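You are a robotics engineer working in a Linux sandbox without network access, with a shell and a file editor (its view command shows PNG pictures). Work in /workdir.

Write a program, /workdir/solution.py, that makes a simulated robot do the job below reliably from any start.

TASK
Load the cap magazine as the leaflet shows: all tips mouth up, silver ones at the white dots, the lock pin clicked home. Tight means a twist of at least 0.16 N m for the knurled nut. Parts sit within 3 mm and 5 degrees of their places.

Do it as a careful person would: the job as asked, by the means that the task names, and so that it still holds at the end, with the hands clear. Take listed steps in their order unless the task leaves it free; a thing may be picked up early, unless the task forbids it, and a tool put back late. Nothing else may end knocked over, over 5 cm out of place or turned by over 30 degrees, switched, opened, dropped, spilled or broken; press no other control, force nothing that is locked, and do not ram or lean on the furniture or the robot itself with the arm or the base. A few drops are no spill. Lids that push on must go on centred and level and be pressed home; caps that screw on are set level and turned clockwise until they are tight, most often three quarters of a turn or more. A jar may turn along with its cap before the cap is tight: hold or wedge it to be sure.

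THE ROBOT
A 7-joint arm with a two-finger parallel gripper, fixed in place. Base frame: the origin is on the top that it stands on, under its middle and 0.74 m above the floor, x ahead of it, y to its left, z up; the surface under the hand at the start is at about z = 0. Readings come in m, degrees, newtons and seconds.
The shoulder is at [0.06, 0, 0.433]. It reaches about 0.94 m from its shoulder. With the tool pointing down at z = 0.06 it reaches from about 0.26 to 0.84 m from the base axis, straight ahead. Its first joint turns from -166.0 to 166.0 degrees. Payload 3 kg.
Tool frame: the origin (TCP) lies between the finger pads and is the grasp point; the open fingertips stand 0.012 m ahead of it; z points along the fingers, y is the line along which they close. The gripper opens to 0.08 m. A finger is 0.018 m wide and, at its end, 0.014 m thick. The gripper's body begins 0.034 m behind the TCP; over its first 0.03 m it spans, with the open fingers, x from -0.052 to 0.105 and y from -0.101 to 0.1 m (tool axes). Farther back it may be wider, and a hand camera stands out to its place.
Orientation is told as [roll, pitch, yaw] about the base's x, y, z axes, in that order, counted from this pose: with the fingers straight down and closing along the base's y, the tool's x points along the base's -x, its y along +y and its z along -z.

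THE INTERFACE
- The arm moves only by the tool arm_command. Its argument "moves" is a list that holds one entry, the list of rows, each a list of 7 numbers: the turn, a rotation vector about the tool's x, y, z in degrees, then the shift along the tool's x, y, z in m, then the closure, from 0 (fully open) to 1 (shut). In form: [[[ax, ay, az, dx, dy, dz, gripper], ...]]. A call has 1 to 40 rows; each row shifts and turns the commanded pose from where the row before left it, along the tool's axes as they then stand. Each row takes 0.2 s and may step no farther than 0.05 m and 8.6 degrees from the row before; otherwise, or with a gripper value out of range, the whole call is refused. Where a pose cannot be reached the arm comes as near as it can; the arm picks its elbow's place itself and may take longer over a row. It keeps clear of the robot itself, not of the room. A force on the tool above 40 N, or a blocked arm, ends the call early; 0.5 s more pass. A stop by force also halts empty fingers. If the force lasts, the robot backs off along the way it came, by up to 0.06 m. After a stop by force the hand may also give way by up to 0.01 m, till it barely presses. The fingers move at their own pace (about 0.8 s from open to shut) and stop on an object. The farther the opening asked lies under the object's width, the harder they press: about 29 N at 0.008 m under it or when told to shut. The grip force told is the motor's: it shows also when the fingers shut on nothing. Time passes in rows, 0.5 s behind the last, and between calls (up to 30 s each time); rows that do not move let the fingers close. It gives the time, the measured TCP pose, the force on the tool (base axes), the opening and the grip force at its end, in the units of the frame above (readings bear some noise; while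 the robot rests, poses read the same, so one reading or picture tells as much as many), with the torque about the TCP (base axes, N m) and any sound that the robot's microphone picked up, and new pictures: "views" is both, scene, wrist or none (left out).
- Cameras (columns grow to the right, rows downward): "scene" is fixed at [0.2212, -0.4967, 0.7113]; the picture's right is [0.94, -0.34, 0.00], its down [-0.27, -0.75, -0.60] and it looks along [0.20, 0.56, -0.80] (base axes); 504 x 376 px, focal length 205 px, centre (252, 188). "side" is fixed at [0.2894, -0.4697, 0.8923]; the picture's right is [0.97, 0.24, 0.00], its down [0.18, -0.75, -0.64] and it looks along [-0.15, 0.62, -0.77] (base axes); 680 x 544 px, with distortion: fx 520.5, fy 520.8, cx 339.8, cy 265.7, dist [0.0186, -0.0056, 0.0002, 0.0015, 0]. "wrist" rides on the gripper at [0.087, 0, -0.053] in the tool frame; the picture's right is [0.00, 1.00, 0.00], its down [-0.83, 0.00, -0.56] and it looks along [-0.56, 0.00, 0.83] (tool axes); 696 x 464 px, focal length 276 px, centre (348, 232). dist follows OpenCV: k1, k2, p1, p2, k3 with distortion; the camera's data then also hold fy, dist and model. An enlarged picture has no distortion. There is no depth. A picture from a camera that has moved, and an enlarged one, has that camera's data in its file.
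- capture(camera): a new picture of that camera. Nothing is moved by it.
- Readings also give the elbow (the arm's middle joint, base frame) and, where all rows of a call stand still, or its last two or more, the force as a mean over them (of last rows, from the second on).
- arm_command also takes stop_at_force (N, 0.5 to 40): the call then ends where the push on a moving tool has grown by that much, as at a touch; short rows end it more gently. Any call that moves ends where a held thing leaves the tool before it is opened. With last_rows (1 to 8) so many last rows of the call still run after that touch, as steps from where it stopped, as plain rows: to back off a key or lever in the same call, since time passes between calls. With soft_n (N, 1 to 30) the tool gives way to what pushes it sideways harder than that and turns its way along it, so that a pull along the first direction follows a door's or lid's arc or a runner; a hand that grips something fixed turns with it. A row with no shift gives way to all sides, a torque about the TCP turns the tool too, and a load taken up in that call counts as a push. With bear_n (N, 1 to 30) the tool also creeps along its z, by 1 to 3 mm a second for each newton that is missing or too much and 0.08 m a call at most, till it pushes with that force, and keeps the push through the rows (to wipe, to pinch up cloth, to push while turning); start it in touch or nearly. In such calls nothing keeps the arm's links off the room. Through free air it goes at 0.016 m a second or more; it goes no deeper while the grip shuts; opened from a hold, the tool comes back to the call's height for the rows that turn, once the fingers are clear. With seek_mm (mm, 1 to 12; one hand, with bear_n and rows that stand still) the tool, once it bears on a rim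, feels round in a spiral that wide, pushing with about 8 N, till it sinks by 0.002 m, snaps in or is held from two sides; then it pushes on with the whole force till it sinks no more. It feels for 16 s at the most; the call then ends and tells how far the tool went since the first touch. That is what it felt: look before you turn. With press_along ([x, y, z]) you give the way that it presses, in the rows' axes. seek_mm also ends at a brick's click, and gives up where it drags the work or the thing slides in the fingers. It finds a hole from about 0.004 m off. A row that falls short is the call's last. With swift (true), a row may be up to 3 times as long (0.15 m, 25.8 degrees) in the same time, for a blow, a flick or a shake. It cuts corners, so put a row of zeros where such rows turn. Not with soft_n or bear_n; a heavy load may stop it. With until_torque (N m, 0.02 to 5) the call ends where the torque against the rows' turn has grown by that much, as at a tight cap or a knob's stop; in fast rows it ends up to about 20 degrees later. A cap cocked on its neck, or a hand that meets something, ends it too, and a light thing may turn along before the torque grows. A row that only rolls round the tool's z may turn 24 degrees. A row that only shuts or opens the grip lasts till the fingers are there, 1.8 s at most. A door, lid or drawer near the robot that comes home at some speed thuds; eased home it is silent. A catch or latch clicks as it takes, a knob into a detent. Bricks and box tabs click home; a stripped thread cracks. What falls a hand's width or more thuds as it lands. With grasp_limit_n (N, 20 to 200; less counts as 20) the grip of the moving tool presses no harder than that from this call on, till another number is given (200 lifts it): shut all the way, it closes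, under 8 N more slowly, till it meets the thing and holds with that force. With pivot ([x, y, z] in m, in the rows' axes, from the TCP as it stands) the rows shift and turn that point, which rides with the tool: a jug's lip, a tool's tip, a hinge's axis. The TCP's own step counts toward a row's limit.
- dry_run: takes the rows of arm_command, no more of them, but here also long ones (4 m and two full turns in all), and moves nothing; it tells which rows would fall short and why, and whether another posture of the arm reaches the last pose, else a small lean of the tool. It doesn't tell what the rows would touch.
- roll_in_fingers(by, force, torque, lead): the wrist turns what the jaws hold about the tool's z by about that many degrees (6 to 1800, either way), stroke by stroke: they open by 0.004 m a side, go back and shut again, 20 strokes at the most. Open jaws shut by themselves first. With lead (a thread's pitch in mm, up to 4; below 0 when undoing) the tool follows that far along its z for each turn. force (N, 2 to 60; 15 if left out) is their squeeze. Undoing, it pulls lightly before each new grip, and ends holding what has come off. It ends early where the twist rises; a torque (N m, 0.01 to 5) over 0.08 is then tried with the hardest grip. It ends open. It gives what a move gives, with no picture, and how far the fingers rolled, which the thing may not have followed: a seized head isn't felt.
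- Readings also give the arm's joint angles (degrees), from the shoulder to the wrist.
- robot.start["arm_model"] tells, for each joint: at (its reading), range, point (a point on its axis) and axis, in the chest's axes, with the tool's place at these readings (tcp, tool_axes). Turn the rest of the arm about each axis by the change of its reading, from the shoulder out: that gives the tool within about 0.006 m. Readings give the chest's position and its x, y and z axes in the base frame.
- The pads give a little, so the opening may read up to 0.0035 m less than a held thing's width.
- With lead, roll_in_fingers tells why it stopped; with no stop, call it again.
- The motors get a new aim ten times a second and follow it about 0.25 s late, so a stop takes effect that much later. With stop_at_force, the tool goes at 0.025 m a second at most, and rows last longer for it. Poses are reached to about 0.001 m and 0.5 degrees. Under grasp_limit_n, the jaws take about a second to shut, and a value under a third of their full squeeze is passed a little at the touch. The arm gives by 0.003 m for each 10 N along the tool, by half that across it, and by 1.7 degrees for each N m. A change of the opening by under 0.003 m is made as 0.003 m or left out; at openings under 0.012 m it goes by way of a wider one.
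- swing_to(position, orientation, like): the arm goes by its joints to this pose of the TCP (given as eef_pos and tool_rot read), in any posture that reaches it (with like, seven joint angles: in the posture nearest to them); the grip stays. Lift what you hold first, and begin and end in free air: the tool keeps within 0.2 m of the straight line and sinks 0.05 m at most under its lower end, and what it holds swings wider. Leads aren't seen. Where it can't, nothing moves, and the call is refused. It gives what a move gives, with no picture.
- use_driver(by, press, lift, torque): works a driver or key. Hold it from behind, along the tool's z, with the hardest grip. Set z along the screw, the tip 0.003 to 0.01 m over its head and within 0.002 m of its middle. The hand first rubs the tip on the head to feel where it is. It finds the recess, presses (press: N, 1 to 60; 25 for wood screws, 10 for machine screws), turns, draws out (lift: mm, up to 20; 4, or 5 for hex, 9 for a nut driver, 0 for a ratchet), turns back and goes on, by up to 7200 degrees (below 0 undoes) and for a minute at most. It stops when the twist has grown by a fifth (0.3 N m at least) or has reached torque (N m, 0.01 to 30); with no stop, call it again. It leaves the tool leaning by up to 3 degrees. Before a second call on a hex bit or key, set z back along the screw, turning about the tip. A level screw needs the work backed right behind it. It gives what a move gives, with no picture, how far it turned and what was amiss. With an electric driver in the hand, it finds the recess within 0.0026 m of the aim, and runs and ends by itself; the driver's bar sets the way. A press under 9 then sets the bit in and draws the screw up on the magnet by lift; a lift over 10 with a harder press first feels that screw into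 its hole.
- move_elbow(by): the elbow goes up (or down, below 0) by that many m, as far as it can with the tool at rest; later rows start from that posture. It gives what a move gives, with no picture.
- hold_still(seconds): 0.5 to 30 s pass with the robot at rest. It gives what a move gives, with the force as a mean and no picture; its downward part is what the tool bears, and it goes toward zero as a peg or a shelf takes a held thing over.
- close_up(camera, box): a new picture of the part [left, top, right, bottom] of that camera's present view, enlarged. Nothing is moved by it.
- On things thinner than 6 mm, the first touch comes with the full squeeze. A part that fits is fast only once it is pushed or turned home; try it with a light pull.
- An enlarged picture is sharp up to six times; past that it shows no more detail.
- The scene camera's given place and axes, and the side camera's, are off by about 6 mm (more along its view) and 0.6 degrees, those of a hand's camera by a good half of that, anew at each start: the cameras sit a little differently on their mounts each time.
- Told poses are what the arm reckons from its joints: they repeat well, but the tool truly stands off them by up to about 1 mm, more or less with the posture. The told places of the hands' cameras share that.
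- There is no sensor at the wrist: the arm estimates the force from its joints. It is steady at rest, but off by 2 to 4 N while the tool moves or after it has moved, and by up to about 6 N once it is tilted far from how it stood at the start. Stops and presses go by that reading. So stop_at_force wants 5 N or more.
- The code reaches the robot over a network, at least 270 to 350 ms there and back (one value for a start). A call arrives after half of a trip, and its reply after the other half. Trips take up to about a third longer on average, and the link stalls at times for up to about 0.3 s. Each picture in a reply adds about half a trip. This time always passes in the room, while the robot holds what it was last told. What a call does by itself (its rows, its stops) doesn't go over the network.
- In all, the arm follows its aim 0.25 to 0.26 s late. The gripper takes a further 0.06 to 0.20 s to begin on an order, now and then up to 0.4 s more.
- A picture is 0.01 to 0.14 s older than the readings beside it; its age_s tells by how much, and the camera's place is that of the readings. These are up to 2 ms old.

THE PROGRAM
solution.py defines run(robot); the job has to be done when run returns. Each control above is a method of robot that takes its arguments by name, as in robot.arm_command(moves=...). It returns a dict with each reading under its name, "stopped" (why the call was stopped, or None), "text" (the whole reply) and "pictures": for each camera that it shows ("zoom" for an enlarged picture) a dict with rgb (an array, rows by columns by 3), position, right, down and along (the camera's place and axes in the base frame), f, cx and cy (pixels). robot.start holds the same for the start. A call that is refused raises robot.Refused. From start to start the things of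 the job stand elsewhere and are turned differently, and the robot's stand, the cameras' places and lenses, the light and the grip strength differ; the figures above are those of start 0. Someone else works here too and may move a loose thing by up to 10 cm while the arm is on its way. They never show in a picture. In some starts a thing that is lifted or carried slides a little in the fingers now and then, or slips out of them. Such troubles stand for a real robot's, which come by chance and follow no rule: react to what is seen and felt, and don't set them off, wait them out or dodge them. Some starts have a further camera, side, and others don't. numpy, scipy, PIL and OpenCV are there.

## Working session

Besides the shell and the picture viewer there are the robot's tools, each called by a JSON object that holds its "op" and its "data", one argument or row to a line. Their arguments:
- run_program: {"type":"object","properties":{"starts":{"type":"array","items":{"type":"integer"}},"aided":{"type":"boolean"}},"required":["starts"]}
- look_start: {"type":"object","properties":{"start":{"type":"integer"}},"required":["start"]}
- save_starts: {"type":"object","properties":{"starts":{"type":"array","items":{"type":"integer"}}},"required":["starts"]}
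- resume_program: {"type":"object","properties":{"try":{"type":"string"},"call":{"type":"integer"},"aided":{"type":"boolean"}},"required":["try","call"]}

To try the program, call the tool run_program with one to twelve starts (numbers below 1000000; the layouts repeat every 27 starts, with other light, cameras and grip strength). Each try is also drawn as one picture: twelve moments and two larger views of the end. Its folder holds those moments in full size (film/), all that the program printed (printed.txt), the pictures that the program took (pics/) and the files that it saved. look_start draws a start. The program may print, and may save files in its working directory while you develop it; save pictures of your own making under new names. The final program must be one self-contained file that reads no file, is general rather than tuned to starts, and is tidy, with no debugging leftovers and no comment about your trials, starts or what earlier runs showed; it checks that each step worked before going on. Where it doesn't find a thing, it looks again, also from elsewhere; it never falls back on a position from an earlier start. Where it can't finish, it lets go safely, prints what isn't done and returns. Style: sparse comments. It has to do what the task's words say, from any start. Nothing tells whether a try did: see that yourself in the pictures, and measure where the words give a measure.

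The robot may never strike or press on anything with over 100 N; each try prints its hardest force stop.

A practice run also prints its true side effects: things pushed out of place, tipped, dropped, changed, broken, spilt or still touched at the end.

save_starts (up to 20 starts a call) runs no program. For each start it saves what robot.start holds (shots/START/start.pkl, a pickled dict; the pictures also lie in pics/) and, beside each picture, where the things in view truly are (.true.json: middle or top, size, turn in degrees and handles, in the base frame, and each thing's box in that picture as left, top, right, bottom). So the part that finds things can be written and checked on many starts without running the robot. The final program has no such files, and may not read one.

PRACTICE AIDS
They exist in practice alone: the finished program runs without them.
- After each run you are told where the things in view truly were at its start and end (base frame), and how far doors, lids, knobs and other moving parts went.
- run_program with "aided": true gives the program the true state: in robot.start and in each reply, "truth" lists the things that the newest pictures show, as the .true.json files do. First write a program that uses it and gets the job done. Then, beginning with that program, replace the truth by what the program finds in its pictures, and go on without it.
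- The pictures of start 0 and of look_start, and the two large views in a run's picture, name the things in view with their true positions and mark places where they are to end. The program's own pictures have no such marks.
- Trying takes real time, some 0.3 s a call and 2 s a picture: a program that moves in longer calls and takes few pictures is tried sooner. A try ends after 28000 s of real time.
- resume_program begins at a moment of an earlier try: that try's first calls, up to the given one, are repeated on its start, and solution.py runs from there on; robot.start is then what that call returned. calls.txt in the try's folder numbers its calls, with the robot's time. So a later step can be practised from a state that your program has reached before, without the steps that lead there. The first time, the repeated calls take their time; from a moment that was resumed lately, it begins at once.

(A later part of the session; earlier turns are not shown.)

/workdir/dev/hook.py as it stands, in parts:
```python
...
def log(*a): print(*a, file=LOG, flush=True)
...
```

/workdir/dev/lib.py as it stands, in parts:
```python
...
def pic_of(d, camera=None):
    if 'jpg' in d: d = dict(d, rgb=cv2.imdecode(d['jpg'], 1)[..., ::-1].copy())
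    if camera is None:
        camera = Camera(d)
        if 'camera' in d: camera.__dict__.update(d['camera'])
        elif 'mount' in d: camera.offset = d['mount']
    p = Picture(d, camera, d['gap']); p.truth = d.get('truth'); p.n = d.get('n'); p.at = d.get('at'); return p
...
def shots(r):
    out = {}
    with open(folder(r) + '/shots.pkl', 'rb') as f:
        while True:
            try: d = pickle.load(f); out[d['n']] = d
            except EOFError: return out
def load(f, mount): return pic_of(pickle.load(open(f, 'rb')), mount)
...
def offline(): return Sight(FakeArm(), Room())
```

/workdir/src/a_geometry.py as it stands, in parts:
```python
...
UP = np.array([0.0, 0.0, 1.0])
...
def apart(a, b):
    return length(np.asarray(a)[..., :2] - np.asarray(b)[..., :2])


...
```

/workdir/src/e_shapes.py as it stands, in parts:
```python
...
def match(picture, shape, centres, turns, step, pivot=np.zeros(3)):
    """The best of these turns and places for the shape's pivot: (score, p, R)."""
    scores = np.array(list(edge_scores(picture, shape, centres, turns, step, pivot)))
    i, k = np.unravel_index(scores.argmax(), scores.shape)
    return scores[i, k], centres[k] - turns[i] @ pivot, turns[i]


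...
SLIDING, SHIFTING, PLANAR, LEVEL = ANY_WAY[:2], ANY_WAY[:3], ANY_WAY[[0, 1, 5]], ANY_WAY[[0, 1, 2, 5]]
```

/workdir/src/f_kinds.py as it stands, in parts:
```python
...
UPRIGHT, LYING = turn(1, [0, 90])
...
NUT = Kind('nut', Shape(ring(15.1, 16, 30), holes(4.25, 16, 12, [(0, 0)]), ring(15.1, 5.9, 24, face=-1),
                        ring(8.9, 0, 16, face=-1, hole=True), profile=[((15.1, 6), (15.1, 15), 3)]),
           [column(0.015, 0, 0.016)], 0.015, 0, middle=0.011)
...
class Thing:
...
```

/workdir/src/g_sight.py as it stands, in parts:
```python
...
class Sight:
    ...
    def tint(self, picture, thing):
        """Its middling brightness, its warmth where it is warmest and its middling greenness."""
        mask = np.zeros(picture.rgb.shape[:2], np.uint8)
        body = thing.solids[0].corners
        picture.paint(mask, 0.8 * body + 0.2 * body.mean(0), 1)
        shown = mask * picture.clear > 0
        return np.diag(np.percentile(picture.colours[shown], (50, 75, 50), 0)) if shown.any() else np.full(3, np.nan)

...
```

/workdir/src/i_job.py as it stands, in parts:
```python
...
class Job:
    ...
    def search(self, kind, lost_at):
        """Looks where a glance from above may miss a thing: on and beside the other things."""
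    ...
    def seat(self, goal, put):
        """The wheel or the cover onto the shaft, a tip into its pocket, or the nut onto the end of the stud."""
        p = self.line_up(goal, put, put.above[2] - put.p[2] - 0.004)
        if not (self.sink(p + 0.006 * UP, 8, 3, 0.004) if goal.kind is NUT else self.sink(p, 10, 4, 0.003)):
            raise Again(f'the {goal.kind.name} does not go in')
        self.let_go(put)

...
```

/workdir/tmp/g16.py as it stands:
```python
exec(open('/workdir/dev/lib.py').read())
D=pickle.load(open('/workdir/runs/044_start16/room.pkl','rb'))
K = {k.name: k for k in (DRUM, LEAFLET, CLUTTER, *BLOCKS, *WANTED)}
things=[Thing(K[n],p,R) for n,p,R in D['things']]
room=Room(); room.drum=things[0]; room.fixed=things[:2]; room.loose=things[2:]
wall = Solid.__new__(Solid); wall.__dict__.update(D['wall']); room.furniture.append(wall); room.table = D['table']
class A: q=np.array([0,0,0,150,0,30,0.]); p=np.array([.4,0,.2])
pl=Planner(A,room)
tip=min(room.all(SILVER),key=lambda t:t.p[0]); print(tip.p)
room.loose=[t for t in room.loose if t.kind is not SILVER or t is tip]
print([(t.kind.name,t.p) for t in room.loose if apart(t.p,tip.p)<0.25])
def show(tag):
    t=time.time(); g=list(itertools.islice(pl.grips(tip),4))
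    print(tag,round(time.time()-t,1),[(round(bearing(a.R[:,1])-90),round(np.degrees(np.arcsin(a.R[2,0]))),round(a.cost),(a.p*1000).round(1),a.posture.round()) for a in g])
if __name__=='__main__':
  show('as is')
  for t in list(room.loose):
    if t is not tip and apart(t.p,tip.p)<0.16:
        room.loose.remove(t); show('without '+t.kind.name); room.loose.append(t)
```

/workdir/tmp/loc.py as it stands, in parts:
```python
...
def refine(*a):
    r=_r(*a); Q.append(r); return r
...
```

```bash
cd /workdir && cat src/d_picture.py src/e_shapes.py; ls runs | tail -12; ls runs/044_start16 2>/dev/null
```

```text
# ---------------------------------------------------------------- pictures

class Camera:
    """The hand camera: where the robot believes it (at, axes, in the tool's axes), and its offset from there."""

    def __init__(self, first):
        self.f, self.size = first['f'], np.array(np.shape(first['rgb'])[1::-1])
        self.at, self.axes, self.offset = CAMERA_AT, CAMERA_AXES, np.zeros(6)


class Picture:
    def __init__(self, data, camera, gap):
        self.rgb, self.camera, self.gap = np.asarray(data['rgb']), camera, gap
        self.size = np.array(self.rgb.shape[1::-1])
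        self.f, self.middle = data['f'], np.array([data['cx'], data['cy']], float)
        u, _, v = np.linalg.svd(np.stack([data['right'], data['down'], data['along']], 1).astype(float))
        self.told_at, self.told_axes = np.array(data['position'], float), u @ v
        self.tool_R = self.told_axes @ camera.axes.T
        self.tool_p = self.told_at - self.tool_R @ camera.at

    @property
    def eye(self):
        return self.told_at + self.told_axes @ self.camera.offset[:3]

    @property
    def axes(self):
        return self.told_axes @ spin(self.camera.offset[3:])

    def project(self, P):
        d = (P - self.eye) @ self.axes
        return d[..., :2] / np.maximum(d[..., 2:], 1e-3) * self.f + self.middle

    def ground(self, uv, z):
        ray = np.concatenate([(uv - self.middle) / self.f, np.ones_like(uv[..., :1])], -1) @ self.axes.T
        return self.eye + ray * ((z - self.eye[2]) / np.minimum(ray[..., 2:], -0.05))

    def scale(self, p):
        """Pixels per metre at p."""
        return self.f / length(p - self.eye)

    def sample(self, image, uv):
        flat = (np.clip(uv, -9, 9999).reshape(-1, uv.shape[-2], 2) - 0.5).astype(np.float32)
        return cv2.remap(image, flat, None, cv2.INTER_LINEAR).reshape(uv.shape[:-1] + image.shape[2:])

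    def paint(self, mask, P, value):
        uv = self.project(P[(P - self.eye) @ self.axes[:, 2] > 0.005])
        if len(uv) > 2:
            cv2.fillConvexPoly(mask, cv2.convexHull(np.clip(uv, -2e4, 2e4).astype(np.int32)), value)

    @cached_property
    def clear(self):
        """1 where the fingers are not in the way."""
        mask = np.ones(self.rgb.shape[:2], np.float32)
        for side in (1, -1):
            for piece in FINGER_OUTLINES:
                self.paint(mask, place_points((piece + [0, self.gap / 2, 0]) * [1, side, 1], self.tool_p, self.tool_R), 0)
        return mask

    @cached_property
    def soft(self):
        return cv2.GaussianBlur(np.sqrt(self.rgb.astype(np.float32) / 255), (0, 0), 1.0)

    @cached_property
    def slopes(self):
        """The structure tensor (trace, difference, cross term) in units of the picture's grain."""
        gy, gx = np.gradient(self.soft, axis=(0, 1))
        tensor = np.stack([(gx * gx + gy * gy).sum(2), (gx * gx - gy * gy).sum(2), 2 * (gx * gy).sum(2)], -1)
        return tensor / (9 * np.percentile(tensor[::3, ::3, 0], 35) + 0.003 ** 2)

    def directions(self, blur):
        """The doubled direction of edges, of length 1 where they are distinct."""
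        tensor = cv2.GaussianBlur(self.slopes, (0, 0), max(blur / 2, 0.3))
        return cv2.GaussianBlur(tensor[..., 1:] / (tensor[..., :1] + 1), (0, 0), max(blur / 2, 0.3)) * self.clear[..., None]

    @cached_property
    def colours(self):
        """Brightness, warmth and greenness, as logarithms against the table's blue."""
        log = np.log(cv2.GaussianBlur(self.rgb, (0, 0), 0.8).astype(np.float32) + 10)
        r, g, b = np.moveaxis(log, 2, 0)
        blue = (b - r > 0.22) & (b - g > 0.06) & (g - r > 0.1) & (g > 4.1)
        if blue.mean() > 0.03:
            blue &= b - r > 0.75 * np.percentile((b - r)[blue], 70)
        r, g, b = np.moveaxis(log - (np.median(log[blue], 0) if blue.mean() > 0.02 else np.log([115, 160, 205])), 2, 0)
        return np.stack([(r + g + b) / 3, r - b, g - (r + b) / 2], -1).astype(np.float32)

    @cached_property
    def odd(self):
        """1 where something else than the table shows."""
        coarse = np.clip(self.colours * 100 + 128, 0, 255).astype(np.uint8)
        local = self.colours - (cv2.medianBlur(coarse, 31).astype(np.float32) - 128) / 100
        bright, warm, green = np.moveaxis(self.colours, 2, 0)
        return ((abs(warm) > 0.22) | (abs(green) > 0.15) | (bright < -0.95)
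                | (local[..., 1] > 0.1) | (local[..., 0] > 0.2) & (bright > -0.2)).astype(np.uint8)

    @cached_property
    def table(self):
        """The outline of the table top in the picture."""
        _, labels, stats, _ = cv2.connectedComponentsWithStats(cv2.erode(1 - self.odd, np.ones((5, 5), np.uint8)))
        blue = np.bincount(labels.ravel(), ((abs(self.colours[..., 1]) < 0.12) & (abs(self.colours[..., 0]) < 0.4)).ravel())
        blue[0] = 0
        mask = (blue >= 0.2 * blue.max())[labels].astype(np.uint8)
        return np.vstack(cv2.findContours(mask, cv2.RETR_EXTERNAL, cv2.CHAIN_APPROX_NONE)[0])[:, 0]


# ---------------------------------------------------------------- matching edges

def ring(r, z, n, at=(0, 0), arc=(0, 360), face=1, hole=False):
    """Edge points in mm, each with its tangent and the normals of the two faces that meet there."""
    out = heading(arc[0] + (np.arange(n) + 0.5) * (arc[1] - arc[0]) / n)
    up = np.tile(face * UP, (n, 1))
    return np.stack([np.array([*at, z]) + r * out, np.cross(UP, out), up, up if hole else out], 1)


def line(a, b, z, n):
    a, b = np.array([*a, z], float), np.array([*b, z], float)
    up = np.tile(UP, (n, 1))
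    return np.stack([a + np.outer((np.arange(n) + 0.5) / n, b - a), np.tile(unit(b - a), (n, 1)), up, up], 1)


def rectangle(x, y, z, n, corner=0, at=0):
    return np.vstack([line((at + s * x, corner - y), (at + s * x, y - corner), z, n) for s in (1, -1)]
                     + [line((at + corner - x, s * y), (at + x - corner, s * y), z, n) for s in (1, -1)])


def dee(r, flat, z):
    a = np.degrees(np.arccos(flat / r))
    half = 0.85 * np.sqrt(r * r - flat * flat)
    return np.vstack([ring(r, z, 14, arc=(a + 5, 355 - a), hole=True), line((flat, -half), (flat, half), z, 6)])


class Shape:
    """The edges of a thing; profile lists (r, z) up its round side, which gives its silhouette."""

    def __init__(self, *outlines, profile=()):
        self.points, self.tangents, self.faces, self.walls = np.moveaxis(np.vstack(outlines), 1, 0)
        self.points = self.points / 1000
        stations = [(np.add(a, np.subtract(b, a) * (i + 0.5) / n), unit(np.array([b[1] - a[1], a[0] - b[0]], float)))
                    for a, b, n in profile for i in range(n)]
        self.sides, self.normals = np.moveaxis(np.reshape(stations, (-1, 2, 2)), 1, 0)
        self.sides = self.sides / 1000

    def edges(self, p, R, eye):
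        """The points and tangents that show from the eye, in the thing's own axes."""
        e = (eye - p) @ R
        view = e - self.points
        shown = ((view * self.faces).sum(1) > 0.1 * length(view)) | ((view * self.walls).sum(1) > 0.1 * length(view))
        P, T = [self.points[shown]], [self.tangents[shown]]
        (r, z), (nr, nz) = self.sides.T, self.normals.T
        cosine = (nr * r - nz * (e[2] - z)) / (nr * max(length(e[:2]), 1e-6))
        ok = abs(cosine) < 0.95
        for side in (1, -1):
            out = heading(bearing(e) + side * np.degrees(np.arccos(cosine[ok])))
            P.append(out * r[ok, None] + UP * z[ok, None])
            T.append(np.cross(out * nr[ok, None] + UP * nz[ok, None], unit(e - P[-1])))
        return np.vstack(P), np.vstack(T)


def edge_normals(picture, P, T):
    uv = picture.project(P)
    t = unit(picture.project(P + 1e-4 * T) - uv)
    return uv, np.stack([t[:, 1], -t[:, 0]], 1)


def edge_scores(picture, shape, centres, turns, step, pivot):
    """For each turn, how well the edges fit (0 to 1) with the shape's pivot at each of the centres."""
    middle = centres.mean(0)
    field = picture.directions(min(0.7 * step * picture.scale(middle), 9))
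    for R in turns:
        P, T = shape.edges(middle - R @ pivot, R, picture.eye)
        P, T = (P - pivot) @ R.T, T @ R.T
        uv, n = edge_normals(picture, middle + P, T)
        doubled = np.stack([n[:, 0] ** 2 - n[:, 1] ** 2, 2 * n[:, 0] * n[:, 1]], 1).astype(np.float32)
        found = picture.sample(field, picture.project(centres[:, None] + P)).reshape(len(centres), -1)
        yield found @ doubled.ravel() / max(picture.sample(picture.clear, uv[None]).sum(), 0.6 * len(P))


def match(picture, shape, centres, turns, step, pivot=np.zeros(3)):
    """The best of these turns and places for the shape's pivot: (score, p, R)."""
    scores = np.array(list(edge_scores(picture, shape, centres, turns, step, pivot)))
    i, k = np.unravel_index(scores.argmax(), scores.shape)
    return scores[i, k], centres[k] - turns[i] @ pivot, turns[i]


def match_in_space(pictures, kind, places, turns, step):
    """For each place of a kind's middle, its best score over all pictures and the turn that gives it."""
    layer = step * 0.3 / kind.extent
    z = np.round(places[:, 2:] / layer) * layer
    streams, lookups = [], []
    for picture in pictures:
        cells, lookup = np.unique(np.round(picture.ground(picture.project(places), z) / step), axis=0, return_inverse=True)
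        streams.append(edge_scores(picture, kind.shape, cells * step, turns, step, kind.middle))
        lookups.append(lookup.ravel())
    best, which = np.full(len(places), -1.0), np.zeros(len(places), int)
    for i, rows in enumerate(zip(*streams)):
        score = np.mean([row[lookup] for row, lookup in zip(rows, lookups)], 0)
        which[score > best] = i
        best = np.maximum(best, score)
    return best, turns[which]


def grid(middle, reach, step, axes=np.eye(3)[:2]):
    g = np.arange(-round(reach / step), round(reach / step) + 1) * step
    offsets = np.stack(np.meshgrid(g, g), -1).reshape(-1, 2)
    return middle + offsets[length(offsets) <= reach + step / 2] @ axes


class EdgePoints:
    """Where a picture shows the edges of a shape that stands about at (p, R)."""

    def __init__(self, picture, shape, p, R, reach):
        P, T = shape.edges(p, R, picture.eye)
        uv, n = edge_normals(picture, p + P @ R.T, T @ R.T)
        self.picture, self.shape, self.scale = picture, shape, picture.scale(p)
        span = max(reach * self.scale, 2.0)
        s = np.linspace(-1, 1, 2 * int(min(2 * span, 25)) + 1)
        probes = uv[:, None] + n[:, None] * (s * span)[:, None]
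        shown = picture.sample(picture.clear, probes).min(1) > 0.99
        trace, difference, cross = np.moveaxis(picture.sample(picture.slopes, probes), 2, 0)
        along = difference * (n[:, :1] ** 2 - n[:, 1:] ** 2) + cross * 2 * n[:, :1] * n[:, 1:]
        normal = [picture.sample(picture.soft, probes + k * n[:, None]) for k in (0.75, -0.75)]
        strength = length(normal[0] - normal[1])
        k, i = (strength * (1 - 0.3 * s * s)).argmax(1), np.arange(len(P))
        found = shown & (k > 0) & (k < len(s) - 1) & (along[i, k] > 0.5 * (trace[i, k] + 1))
        k, i = k[found], i[found]
        a, b, c = strength[i, k - 1], strength[i, k], strength[i, k + 1]
        offset = s[k] + np.clip(0.5 * (a - c) / np.minimum(a - 2 * b + c, -1e-9), -1, 1) * (s[1] - s[0])
        self.points, self.normals, self.uv = P[i], n[i], uv[i] + n[i] * offset[:, None] * span
        self.expected = max(shown.sum(), 0.5 * len(P), 1)

    def misses(self, p, R):
        """In mm."""
        return ((self.picture.project(p + self.points @ R.T) - self.uv) * self.normals).sum(1) / self.scale * 1000

    def quality(self, p, R):
        share = (abs(self.misses(p, R)) < 0.25 + 600 / self.scale).sum() / self.expected
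        return np.sqrt(share * max(match(self.picture, self.shape, p[None], [R], 0.0007)[0], 0))


def refine(pictures, shape, p, R, freedom, reaches):
    """Fits a pose that is free along the rows of freedom (shift, turn): (quality from 0 to 1, p, R)."""
    def pose(x):
        twist = x @ freedom
        return p + twist[:3], spin(twist[3:]) @ R

    def misses(x):
        return np.concatenate([e.misses(*pose(x)) for e in edges])

    x = np.zeros(len(freedom))
    for reach in reaches:
        edges = [EdgePoints(picture, shape, *pose(x), reach) for picture in pictures]
        slopes = np.stack([misses(x + d) - misses(x - d) for d in 0.05 * np.eye(len(x))], 1) / 0.1
        for _ in range(8):
            off = misses(x)
            weighted = slopes.T / (1 + (off / max(250 * reach, 0.15)) ** 2)
            x = x - np.linalg.solve(weighted @ slopes + 0.03 * np.eye(len(x)), weighted @ off + 0.03 * x)
    p, R = pose(x)
    return np.mean([e.quality(p, R) for e in edges]), p, R


ANY_WAY = np.diag([0.002] * 3 + [0.03] * 3)
SLIDING, SHIFTING, PLANAR, LEVEL = ANY_WAY[:2], ANY_WAY[:3], ANY_WAY[[0, 1, 5]], ANY_WAY[[0, 1, 2, 5]]


041_start13
042_start8
043_start8
044_start16
044_start17
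044_start18
044_start19
044_start20
044_start21
044_start22
044_start25
044_start26
calls.txt
film
film.png
log.txt
pics
printed.txt
room.pkl
shots.pkl
solution.py
```

```bash
cd /workdir && ls shots/16 shots/16/pics; python3 tmp/g16.py; python3 - <<'E'
import json,glob
for f in glob.glob('/workdir/shots/16/pics/*scene*.true.json'):
    for t in json.load(open(f)) if isinstance(json.load(open(f)),list) else json.load(open(f)).get('things',[]):
        print({k:t[k] for k in t if k in('name','centre','size','yaw','middle','top')})
E
```

```text
shots/16:
pics
start.pkl

shots/16/pics:
000_scene.json
000_scene.png
000_scene.true.json
000_side.json
000_side.png
000_side.true.json
000_wrist.json
000_wrist.png
000_wrist.true.json
[ 0.1672 -0.0101  0.    ]
[('cover', array([0.2501, 0.1106, 0.    ])), ('square block', array([ 0.26  , -0.0192,  0.    ])), ('pin block', array([0.3601, 0.1306, 0.    ])), ('silver tip', array([ 0.1672, -0.0101,  0.    ]))]
as is 1.2 []
without cover 1.0 []
without square block 0.3 [(0, 55, 119, array([170.2, -10.1,  25.6]), array([ -4.,  29.,   1., 154.,  -3.,  52.,   1.])), (-10, 55, 120, array([170.1, -10.6,  25.6]), array([ -9.,  29.,   2., 154.,   2.,  52.,   1.])), (0, 58, 125, array([170.3, -10.1,  25.4]), array([ -4.,  31.,   1., 152.,  -3.,  56.,   1.])), (-10, 58, 125, array([170.2, -10.6,  25.4]), array([ -9.,  31.,   2., 152.,   2.,  55.,   1.]))]
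{'name': 'pocket wheel', 'centre': [0.164, 0.525, 0.013], 'size': [0.121, 0.121, 0.025], 'yaw': 55.0}
{'name': 'copper tip', 'centre': [0.319, 0.507, 0.016], 'size': [0.016, 0.016, 0.023], 'yaw': -104.0}
{'name': 'copper tip', 'centre': [0.14, 0.699, 0.012], 'size': [0.016, 0.016, 0.023], 'yaw': -146.0}
{'name': 'copper tip', 'centre': [0.358, 0.497, 0.016], 'size': [0.016, 0.016, 0.023], 'yaw': -104.0}
{'name': 'copper tip', 'centre': [0.368, 0.536, 0.016], 'size': [0.016, 0.016, 0.023], 'yaw': -104.0}
{'name': 'copper tip', 'centre': [0.408, 0.598, 0.012], 'size': [0.016, 0.016, 0.023], 'yaw': -125.0}
{'name': 'copper tip', 'centre': [0.293, 0.671, 0.012], 'size': [0.016, 0.016, 0.023], 'yaw': -55.0}
{'name': 'silver tip', 'centre': [0.183, -0.085, 0.012], 'size': [0.016, 0.016, 0.023], 'yaw': -118.0}
{'name': 'silver tip', 'centre': [0.381, -0.071, 0.012], 'size': [0.016, 0.016, 0.023], 'yaw': 147.0}
{'name': 'silver tip', 'centre': [0.28, 0.0, 0.016], 'size': [0.016, 0.016, 0.023], 'yaw': -90.0}
{'name': 'drum cover', 'centre': [0.237, 0.105, 0.009], 'size': [0.154, 0.127, 0.018], 'yaw': -160.0}
{'name': 'knurled nut', 'centre': [0.439, 0.084, 0.008], 'size': [0.031, 0.029, 0.016], 'yaw': 150.0}
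{'name': 'lock pin', 'centre': [0.417, 0.281, 0.008], 'size': [0.016, 0.016, 0.039], 'yaw': 160.0}
{'name': 'pin block', 'centre': [0.36, 0.13, 0.011], 'size': [0.04, 0.04, 0.021], 'yaw': -90.0}
{'name': 'leaflet', 'centre': [0.598, 0.382, 0.133], 'size': [0.42, 0.193, 0.265], 'yaw': -85.0}
{'name': 'coated tip block', 'centre': [0.26, -0.02, 0.008], 'size': [0.072, 0.074, 0.015], 'yaw': -90.0}
```

{"op": "look_start", "data": {
  "start": 16
}}

```text
time_s: 0.0
eef_pos: [0.5104, 0.1168, 0.2983]
tool_rot: [0.0, 0.0, 0.0]
wrist_force: [0.0, 0.0, 0.0]
wrist_torque: [0.0, 0.0, 0.0]
finger_gap: 0.08
grasp_force: 0.0
joint angles: [12.9, -2.0, 1.6, 143.0, 0.1, 39.0, 14.5]
elbow: [0.129, 0.018, 0.752]
chest position: [0.0, 0.0, 0.4331]
chest axes: [[1.0, 0.0, 0.0], [0.0, 1.0, 0.0], [0.0, 0.0, 1.0]]
pictures: runs/045_start16/pics/000_scene.png, runs/045_start16/pics/000_wrist.png, runs/045_start16/pics/000_side.png
```

View /workdir/runs/045_start16/pics/000_side.png

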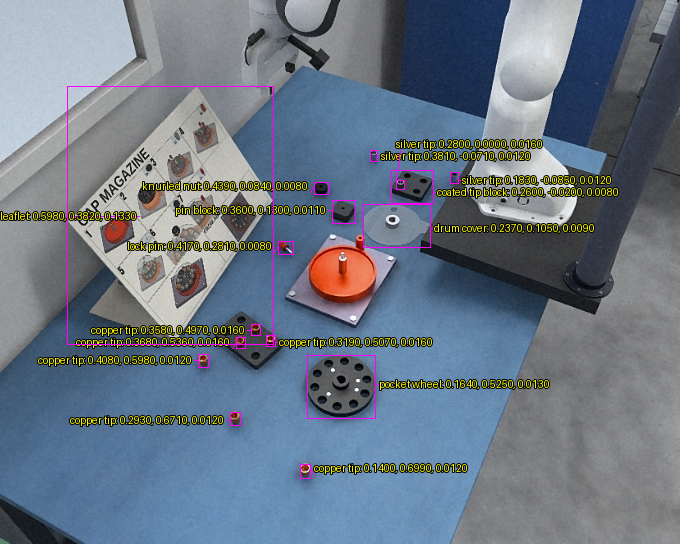

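```bash
cd /workdir && cat > tmp/nh.py <<'E'
exec(open('/workdir/dev/lib.py').read())
import re
S=offline()
for d in sorted(glob.glob('/workdir/runs/0[34]*_start*')):
    try: L=open(d+'/log.txt').read().split('\n'); sh=shots(d.split('/')[-1])
    except Exception: continue
    out=[]
    for i,l in enumerate(L):
        if l.startswith('nut_height'):
            n=int(re.search(r'\[(\d+)\]',l)[1])+1
            if n not in sh: continue
            pic=pic_of(sh[n]); seat=pic.at-0.014*UP
            _, p, R = match(pic, NUT.shape, seat + np.outer(np.arange(-0.003, 0.014, 0.0005), UP), [UPRIGHT], 0.001)
            q, p, R = refine([pic], NUT.shape, p, R, SHIFTING * [0.1, 0.1, 1, 0, 0, 0], (0.0015, 0.001, 0.0007))
            tr=[t for t in (pic.truth or []) if t['name']=='knurled nut']
            on=tr and apart(np.array(tr[0]['centre']),seat)<0.01
            out.append(f"{(p[2]-seat[2])*1000:.0f}/{(tr[0]['centre'][2]-0.077)*1000 if on else -99:.0f} q{q:.2f} b{S.tint(pic,Thing(NUT,p,R))[0]:.2f}")
    dr=[L[i+2] for i,l in enumerate(L) if l.startswith('drift') and 'cover' in l]
    if out: print(d[-11:],' | '.join(out[:7]),'\n      drift',[x.strip()[3:] for x in dr][:4])
E
python3 tmp/nh.py
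```

```text
/033_start2 8/8 q0.68 b-1.18 | 7/8 q0.71 b-1.14 | 5/6 q0.78 b-1.31 | 3/4 q0.75 b-0.92 | 1/2 q0.73 b-1.25 | 0/0 q0.68 b-1.25 
      drift ['[-0.8, 0.4, 0.5] q0.81', '[-0.6, 0.2, 0.2] q0.59', '[0.0, 0.0, 0.0] q0.35']
033_start24 5/8 q0.84 b-1.37 | 5/8 q0.85 b-1.32 | 3/6 q0.77 b-1.35 | 1/4 q0.79 b-1.42 | -1/2 q0.75 b-1.35 | -2/0 q0.81 b-1.47 
      drift ['[0.3, 0.4, 0.9] q0.79', '[0.3, 0.7, 1.2] q0.63', '[-0.2, 0.2, 0.3] q0.52']
/033_start5 7/8 q0.65 b-0.73 | 7/8 q0.68 b-0.72 | 5/6 q0.73 b-1.48 | 3/4 q0.67 b-0.62 | 1/2 q0.71 b-1.11 | -0/0 q0.64 b-1.47 
      drift ['[-0.3, 0.1, 0.1] q0.78', '[-0.3, 0.1, 0.3] q0.57', '[0.3, 0.4, 0.5] q0.62']
/033_start6 8/8 q0.60 b-0.46 | 8/8 q0.54 b-0.51 | 5/6 q0.74 b-0.93 | 3/4 q0.78 b-1.40 | 1/2 q0.65 b-0.68 | 0/0 q0.71 b-1.63 
      drift ['[-0.4, -0.6, 0.3] q0.74', '[-0.5, -0.3, 0.4] q0.63', '[-0.6, -0.4, -0.3] q0.58', '[0.1, -0.3, 0.2] q0.61']
/033_start9 7/8 q0.84 b-1.09 | 7/8 q0.81 b-0.77 | 5/6 q0.79 b-1.18 | 3/4 q0.80 b-0.89 | 1/2 q0.78 b-1.05 | -0/0 q0.80 b-1.08 | -0/0 q0.79 b-1.14 
      drift ['[0.1, 0.6, -0.2] q0.84', '[-0.0, 0.1, 0.0] q0.66', '[0.2, 0.1, -0.2] q0.70']
/036_start0 8/8 q0.69 b-1.18 | 8/8 q0.71 b-0.79 | 6/6 q0.73 b-1.38 | 3/4 q0.83 b-1.69 | 1/2 q0.80 b-0.98 | 0/0 q0.70 b-1.37 
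      drift ['[0.4, -0.1, -0.2] q0.89', '[0.4, -0.0, -0.3] q0.70', '[-0.1, 0.1, -0.2] q0.65', '[-0.3, 0.2, -0.3] q0.63']
036_start10 7/8 q0.75 b-0.37 | 7/8 q0.76 b-0.84 | 5/6 q0.69 b-1.44 | 3/4 q0.82 b-1.03 | 1/2 q0.75 b-1.09 | -1/0 q0.76 b-1.07 
      drift ['[0.0, 0.4, 0.5] q0.76', '[0.0, 0.7, 0.4] q0.57', '[0.0, 0.0, 0.0] q0.39']
036_start12 7/8 q0.80 b-0.83 | 7/8 q0.80 b-0.59 | 5/6 q0.70 b-1.38 | 3/4 q0.80 b-1.31 | 1/2 q0.77 b-1.32 | -1/0 q0.79 b-1.24 
      drift ['[0.1, 0.3, -0.1] q0.75', '[0.0, 0.5, 0.3] q0.60', '[0.0, 0.0, 0.0] q0.37']
036_start13 -19/-99 q0.95 b0.29 | -19/-99 q0.94 b0.27 | -19/-99 q0.93 b0.33 | -19/-99 q0.93 b0.41 | -18/-99 q0.94 b0.22 | -19/-99 q0.89 b0.25 | -18/-99 q0.96 b0.28 
      drift []
036_start14 7/8 q0.67 b-0.24 | 7/8 q0.72 b-0.14 | 4/6 q0.81 b-1.26 | 3/4 q0.79 b-1.07 | 1/2 q0.64 b-0.81 | -0/0 q0.67 b-0.89 
      drift ['[-0.4, -0.1, 0.5] q0.79', '[-0.6, 0.0, 0.6] q0.57', '[0.0, 0.0, 0.0] q0.35']
/036_start4 7/8 q0.76 b-0.01 | 7/8 q0.70 b-0.31 | 5/6 q0.76 b-1.01 | 3/4 q0.80 b-1.61 | 1/2 q0.75 b-0.30 
      drift ['[-0.1, -0.4, 0.2] q0.83', '[-0.2, -0.3, 0.3] q0.64', '[0.0, 0.0, 0.0] q0.39']
/036_start7 7/8 q0.69 b-0.81 | 7/8 q0.68 b-0.79 | 4/6 q0.78 b-1.37 | 2/4 q0.80 b-1.66 | 0/2 q0.78 b-0.88 | -0/0 q0.68 b-0.63 
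      drift ['[-0.0, 0.0, 0.5] q0.80', '[-0.1, -0.0, 0.7] q0.49', '[0.0, 0.0, 0.0] q0.45']
/036_start8 8/8 q0.71 b-1.32 | 8/8 q0.69 b-0.72 | 5/6 q0.79 b-1.29 | 3/4 q0.79 b-1.64 | 1/2 q0.82 b-0.82 
      drift ['[0.2, 0.2, -0.1] q0.88', '[0.0, 0.8, -0.2] q0.66', '[-0.2, 0.6, 0.1] q0.70']
041_start13 -19/-99 q0.89 b0.22 | -19/-99 q0.89 b0.25 | -19/-99 q0.91 b0.30 | 7/8 q0.71 b-0.92 | 7/8 q0.73 b-0.96 | 5/6 q0.79 b-0.83 | 3/4 q0.76 b-1.19 
      drift ['[0.2, -0.0, 0.2] q0.63', '[0.2, 0.0, -0.1] q0.63', '[0.1, -0.1, 0.1] q0.65']
/042_start8 8/8 q0.68 b-1.31 | 8/8 q0.71 b-1.28 | 6/6 q0.70 b-0.87 | 3/4 q0.86 b-1.24 | 2/2 q0.63 b-1.34 | 1/0 q0.69 b-1.28 | 1/0 q0.65 b-1.33 
      drift ['[-0.4, 0.5, -0.1] q0.79', '[-0.3, 0.6, -0.2] q0.71', '[-0.5, 0.8, 0.1] q0.62']
044_start17 7/8 q0.62 b-0.35 | 7/8 q0.58 b-0.44 | 5/6 q0.72 b-1.43 | 3/4 q0.75 b-1.31 | 1/2 q0.68 b-0.75 | -0/0 q0.62 b-0.76 | -1/0 q0.78 b-1.44 
      drift ['[-0.6, 0.2, 0.5] q0.63', '[-0.4, 0.1, 0.4] q0.54', '[0.0, 0.0, 0.0] q0.34']
044_start18 8/8 q0.69 b-1.47 | 11/8 q0.21 b-1.31 | 3/8 q0.85 b-1.24 | 7/8 q0.83 b-1.34 | 6/6 q0.79 b-1.33 | 4/4 q0.63 b-1.02 | 3/2 q0.67 b-1.43 
      drift ['[-0.1, 0.1, 0.1] q0.64', '[-0.3, 5.3, 0.4] q0.51', '[-0.8, 0.4, -0.2] q0.66', '[-0.7, 0.6, 0.3] q0.63']
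044_start19 7/8 q0.79 b-1.56 | 7/8 q0.74 b-1.51 | 5/6 q0.69 b-1.43 | 3/4 q0.73 b-1.69 | 1/2 q0.81 b-1.11 | -1/0 q0.78 b-1.41 | -0/0 q0.79 b-1.49 
      drift ['[0.2, 0.3, 0.1] q0.80', '[0.1, -0.1, 0.3] q0.66', '[0.0, 0.0, 0.0] q0.33']
044_start20 7/8 q0.74 b-1.20 | 8/8 q0.68 b-1.18 | 6/6 q0.77 b-0.88 | 3/4 q0.77 b-1.15 | 2/2 q0.67 b-1.20 | 0/0 q0.75 b-1.25 | 1/0 q0.69 b-0.97 
      drift ['[0.1, 0.2, -0.1] q0.65', '[0.1, 0.6, -0.3] q0.62', '[0.1, 0.0, 0.2] q0.67']
044_start21 7/8 q0.66 b0.03 | 3/8 q0.80 b-1.44 | 9/8 q0.60 b-0.14 | 6/6 q0.72 b-1.17 | 3/4 q0.77 b-1.37 | 2/2 q0.62 b-0.36 | 1/0 q0.71 b-1.13 
      drift ['[-0.6, 0.1, 0.3] q0.79', '[-0.7, 0.1, 0.1] q0.67', '[0.0, 0.0, 0.0] q0.36']
044_start22 7/8 q0.82 b-1.54 | 7/8 q0.87 b-0.91 | 5/6 q0.78 b-1.38 | 3/4 q0.80 b-1.35 | 1/2 q0.80 b-1.29 | -1/0 q0.79 b-1.36 | -0/0 q0.86 b-1.39 
      drift ['[0.1, 0.3, -0.3] q0.83', '[0.2, 0.5, -0.4] q0.71', '[0.4, 1.2, 0.3] q0.60']
044_start25 7/8 q0.75 b-0.50 | 7/8 q0.73 b-0.98 | 5/6 q0.71 b-1.36 | 3/4 q0.73 b-1.43 | 1/2 q0.78 b-1.07 | -0/0 q0.73 b-0.90 | -0/0 q0.75 b-1.27 
      drift ['[0.2, -0.0, 0.5] q0.72', '[0.3, -0.0, 0.4] q0.62', '[0.0, 0.0, 0.0] q0.38']
044_start26 7/8 q0.69 b-0.88 | 7/8 q0.66 b-0.95 | 5/6 q0.68 b-1.37 | 3/4 q0.74 b-0.61 | 1/2 q0.63 b-1.14 | -0/0 q0.67 b-0.71 | -0/0 q0.65 b-0.88 
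      drift ['[-0.8, 0.4, 1.0] q0.82', '[-0.8, 0.5, 0.6] q0.58', '[-0.2, 0.0, 0.2] q0.61']
```

```bash
cd /workdir && python3 - <<'E'
import glob,re,numpy as np
rows=[]
for d in sorted(glob.glob('/workdir/runs/0[34]*_start*')):
    try: L=open(d+'/log.txt').read().split('\n')
    except Exception: continue
    for i,l in enumerate(L):
        if l.startswith('drift') and i+2<len(L) and '->' in L[i+2]:
            v=[float(x) for x in re.findall(r'-?\d+\.\d+',L[i+2])]
            if len(v)>=4: rows.append((np.linalg.norm(v[:3]),d[-11:],l.split()[3][:5],v))
rows.sort(key=lambda r:-r[0])
print(len(rows),np.percentile([r[0] for r in rows],[50,90,99]))
for r in rows[:16]: print(r)
E
```

```text
622 [0.6164414  2.72304836 3.89405926]
(np.float64(5.323532661682466), '044_start18', 'cover', [-0.3, 5.3, 0.4, 0.51])
(np.float64(4.104875150354758), '031_start24', 'wheel', [-1.0, 0.8, 3.9, 0.7])
(np.float64(4.045985664828781), '031_start24', 'wheel', [-1.2, 0.7, 3.8, 0.7])
(np.float64(4.009987531152684), '031_start24', 'wheel', [-1.0, 0.8, 3.8, 0.72])
(np.float64(3.974921382870358), '031_start24', 'wheel', [-1.0, 0.6, 3.8, 0.71])
(np.float64(3.952214569073901), '031_start24', 'wheel', [-1.2, 0.7, 3.7, 0.72])
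(np.float64(3.8948684188300895), '033_start24', 'wheel', [-1.0, 1.1, 3.6, 0.69])
(np.float64(3.891015291668744), '031_start24', 'wheel', [-0.8, 0.9, 3.7, 0.7])
(np.float64(3.8794329482541645), '031_start24', 'wheel', [-1.0, 0.6, 3.7, 0.7])
(np.float64(3.8483762809787714), '031_start24', 'wheel', [-1.1, 0.8, 3.6, 0.71])
(np.float64(3.82099463490856), '031_start24', 'wheel', [-1.0, 0.8, 3.6, 0.71])
(np.float64(3.8183766184073566), '031_start24', 'wheel', [-0.9, 0.9, 3.6, 0.71])
(np.float64(3.7067505985701277), '031_start24', 'wheel', [-1.0, 0.7, 3.5, 0.72])
(np.float64(3.6124783736376886), '036_start12', 'wheel', [-0.3, -0.0, 3.6, 0.69])
(np.float64(3.5242020373412193), '/036_start4', 'wheel', [-0.1, -0.4, 3.5, 0.72])
(np.float64(3.5128336140500593), '033_start24', 'wheel', [-0.9, 0.8, 3.3, 0.74])
```

```bash
cd /workdir && python3 - <<'E'
import glob,re,numpy as np
rows=[]
for d in sorted(glob.glob('/workdir/runs/0[34]*_start*')):
    try: L=open(d+'/log.txt').read().split('\n')
    except Exception: continue
    for i,l in enumerate(L):
        if l.startswith('drift') and i+2<len(L) and '->' in L[i+2]:
            v=[float(x) for x in re.findall(r'-?\d+\.\d+',L[i+2])]
            if len(v)>=4: rows.append((round(np.linalg.norm(v[:2]),1),d[-11:],l.split()[3][:5],v,l.split()[0]))
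rows.sort(key=lambda r:-r[0])
print(len(rows),np.percentile([r[0] for r in rows],[50,90,99]))
for r in rows[:8]: print(r)
for k in ('drum[','wheel','cover'): print(k,np.percentile([r[3][2] for r in rows if r[2]==k],[0,10,50,90,100]))
for d in ('033_start24','036_start12','044_start19'):
    print(d,[(r[3][2],r[3][3]) for r in sorted(rows,key=lambda r:int(re.search(r'\d+',r[4])[0])) if r[1].endswith(d[-10:]) and r[1][-11:]==d[-11:]])
E
```

```text
622 [0.4   0.8   1.379]
(np.float64(5.3), '044_start18', 'cover', [-0.3, 5.3, 0.4, 0.51], 'drift[529]')
(np.float64(1.6), '044_start26', 'wheel', [-1.2, 1.0, 0.5, 0.72], 'drift[215]')
(np.float64(1.5), '033_start24', 'wheel', [-1.0, 1.1, 3.6, 0.69], 'drift[576]')
(np.float64(1.4), '031_start24', 'wheel', [-1.2, 0.7, 3.7, 0.72], 'drift[336]')
(np.float64(1.4), '031_start24', 'wheel', [-1.2, 0.7, 3.8, 0.7], 'drift[562]')
(np.float64(1.4), '031_start24', 'wheel', [-1.1, 0.8, 3.6, 0.71], 'drift[596]')
(np.float64(1.4), '044_start17', 'wheel', [-0.5, 1.3, 0.2, 0.65], 'drift[287]')
(np.float64(1.3), '031_start24', 'wheel', [-1.0, 0.8, 3.9, 0.7], 'drift[483]')
drum[ [-0.8 -0.3  0.   0.4  0.9]
wheel [-0.9 -0.2  0.2  2.8  3.9]
cover [-0.4  -0.23  0.1   0.5   1.2 ]
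033_start24 [(0.3, 0.59), (0.5, 0.77), (-0.4, 0.86), (-0.2, 0.85), (-0.6, 0.81), (-0.7, 0.8), (0.2, 0.73), (-0.0, 0.77), (-0.2, 0.66), (-0.1, 0.61), (3.3, 0.74), (0.0, 0.42), (-0.3, 0.63), (-0.7, 0.59), (3.6, 0.69), (0.0, 0.42), (0.9, 0.79), (1.2, 0.63), (0.3, 0.52)]
036_start12 [(0.0, 0.41), (0.7, 0.8), (-0.2, 0.74), (0.1, 0.83), (-0.0, 0.77), (-0.3, 0.8), (-0.3, 0.77), (0.6, 0.71), (0.3, 0.73), (0.1, 0.74), (-0.4, 0.71), (0.8, 0.62), (0.6, 0.83), (0.3, 0.54), (0.8, 0.62), (0.6, 0.58), (3.6, 0.69), (0.0, 0.38), (-0.1, 0.75), (0.3, 0.6), (0.0, 0.37)]
044_start19 [(0.0, 0.37), (0.2, 0.97), (-0.1, 0.87), (-0.2, 0.85), (-0.0, 0.85), (0.3, 0.87), (0.3, 0.88), (-0.8, 0.76), (0.4, 0.87), (0.5, 0.7), (0.2, 0.75), (0.0, 0.75), (0.1, 0.75), (0.4, 0.6), (0.6, 0.64), (3.1, 0.74), (0.4, 0.63), (0.2, 0.62), (3.0, 0.76), (2.9, 0.76), (0.0, 0.43), (0.1, 0.8), (0.3, 0.66), (0.0, 0.33)]
```

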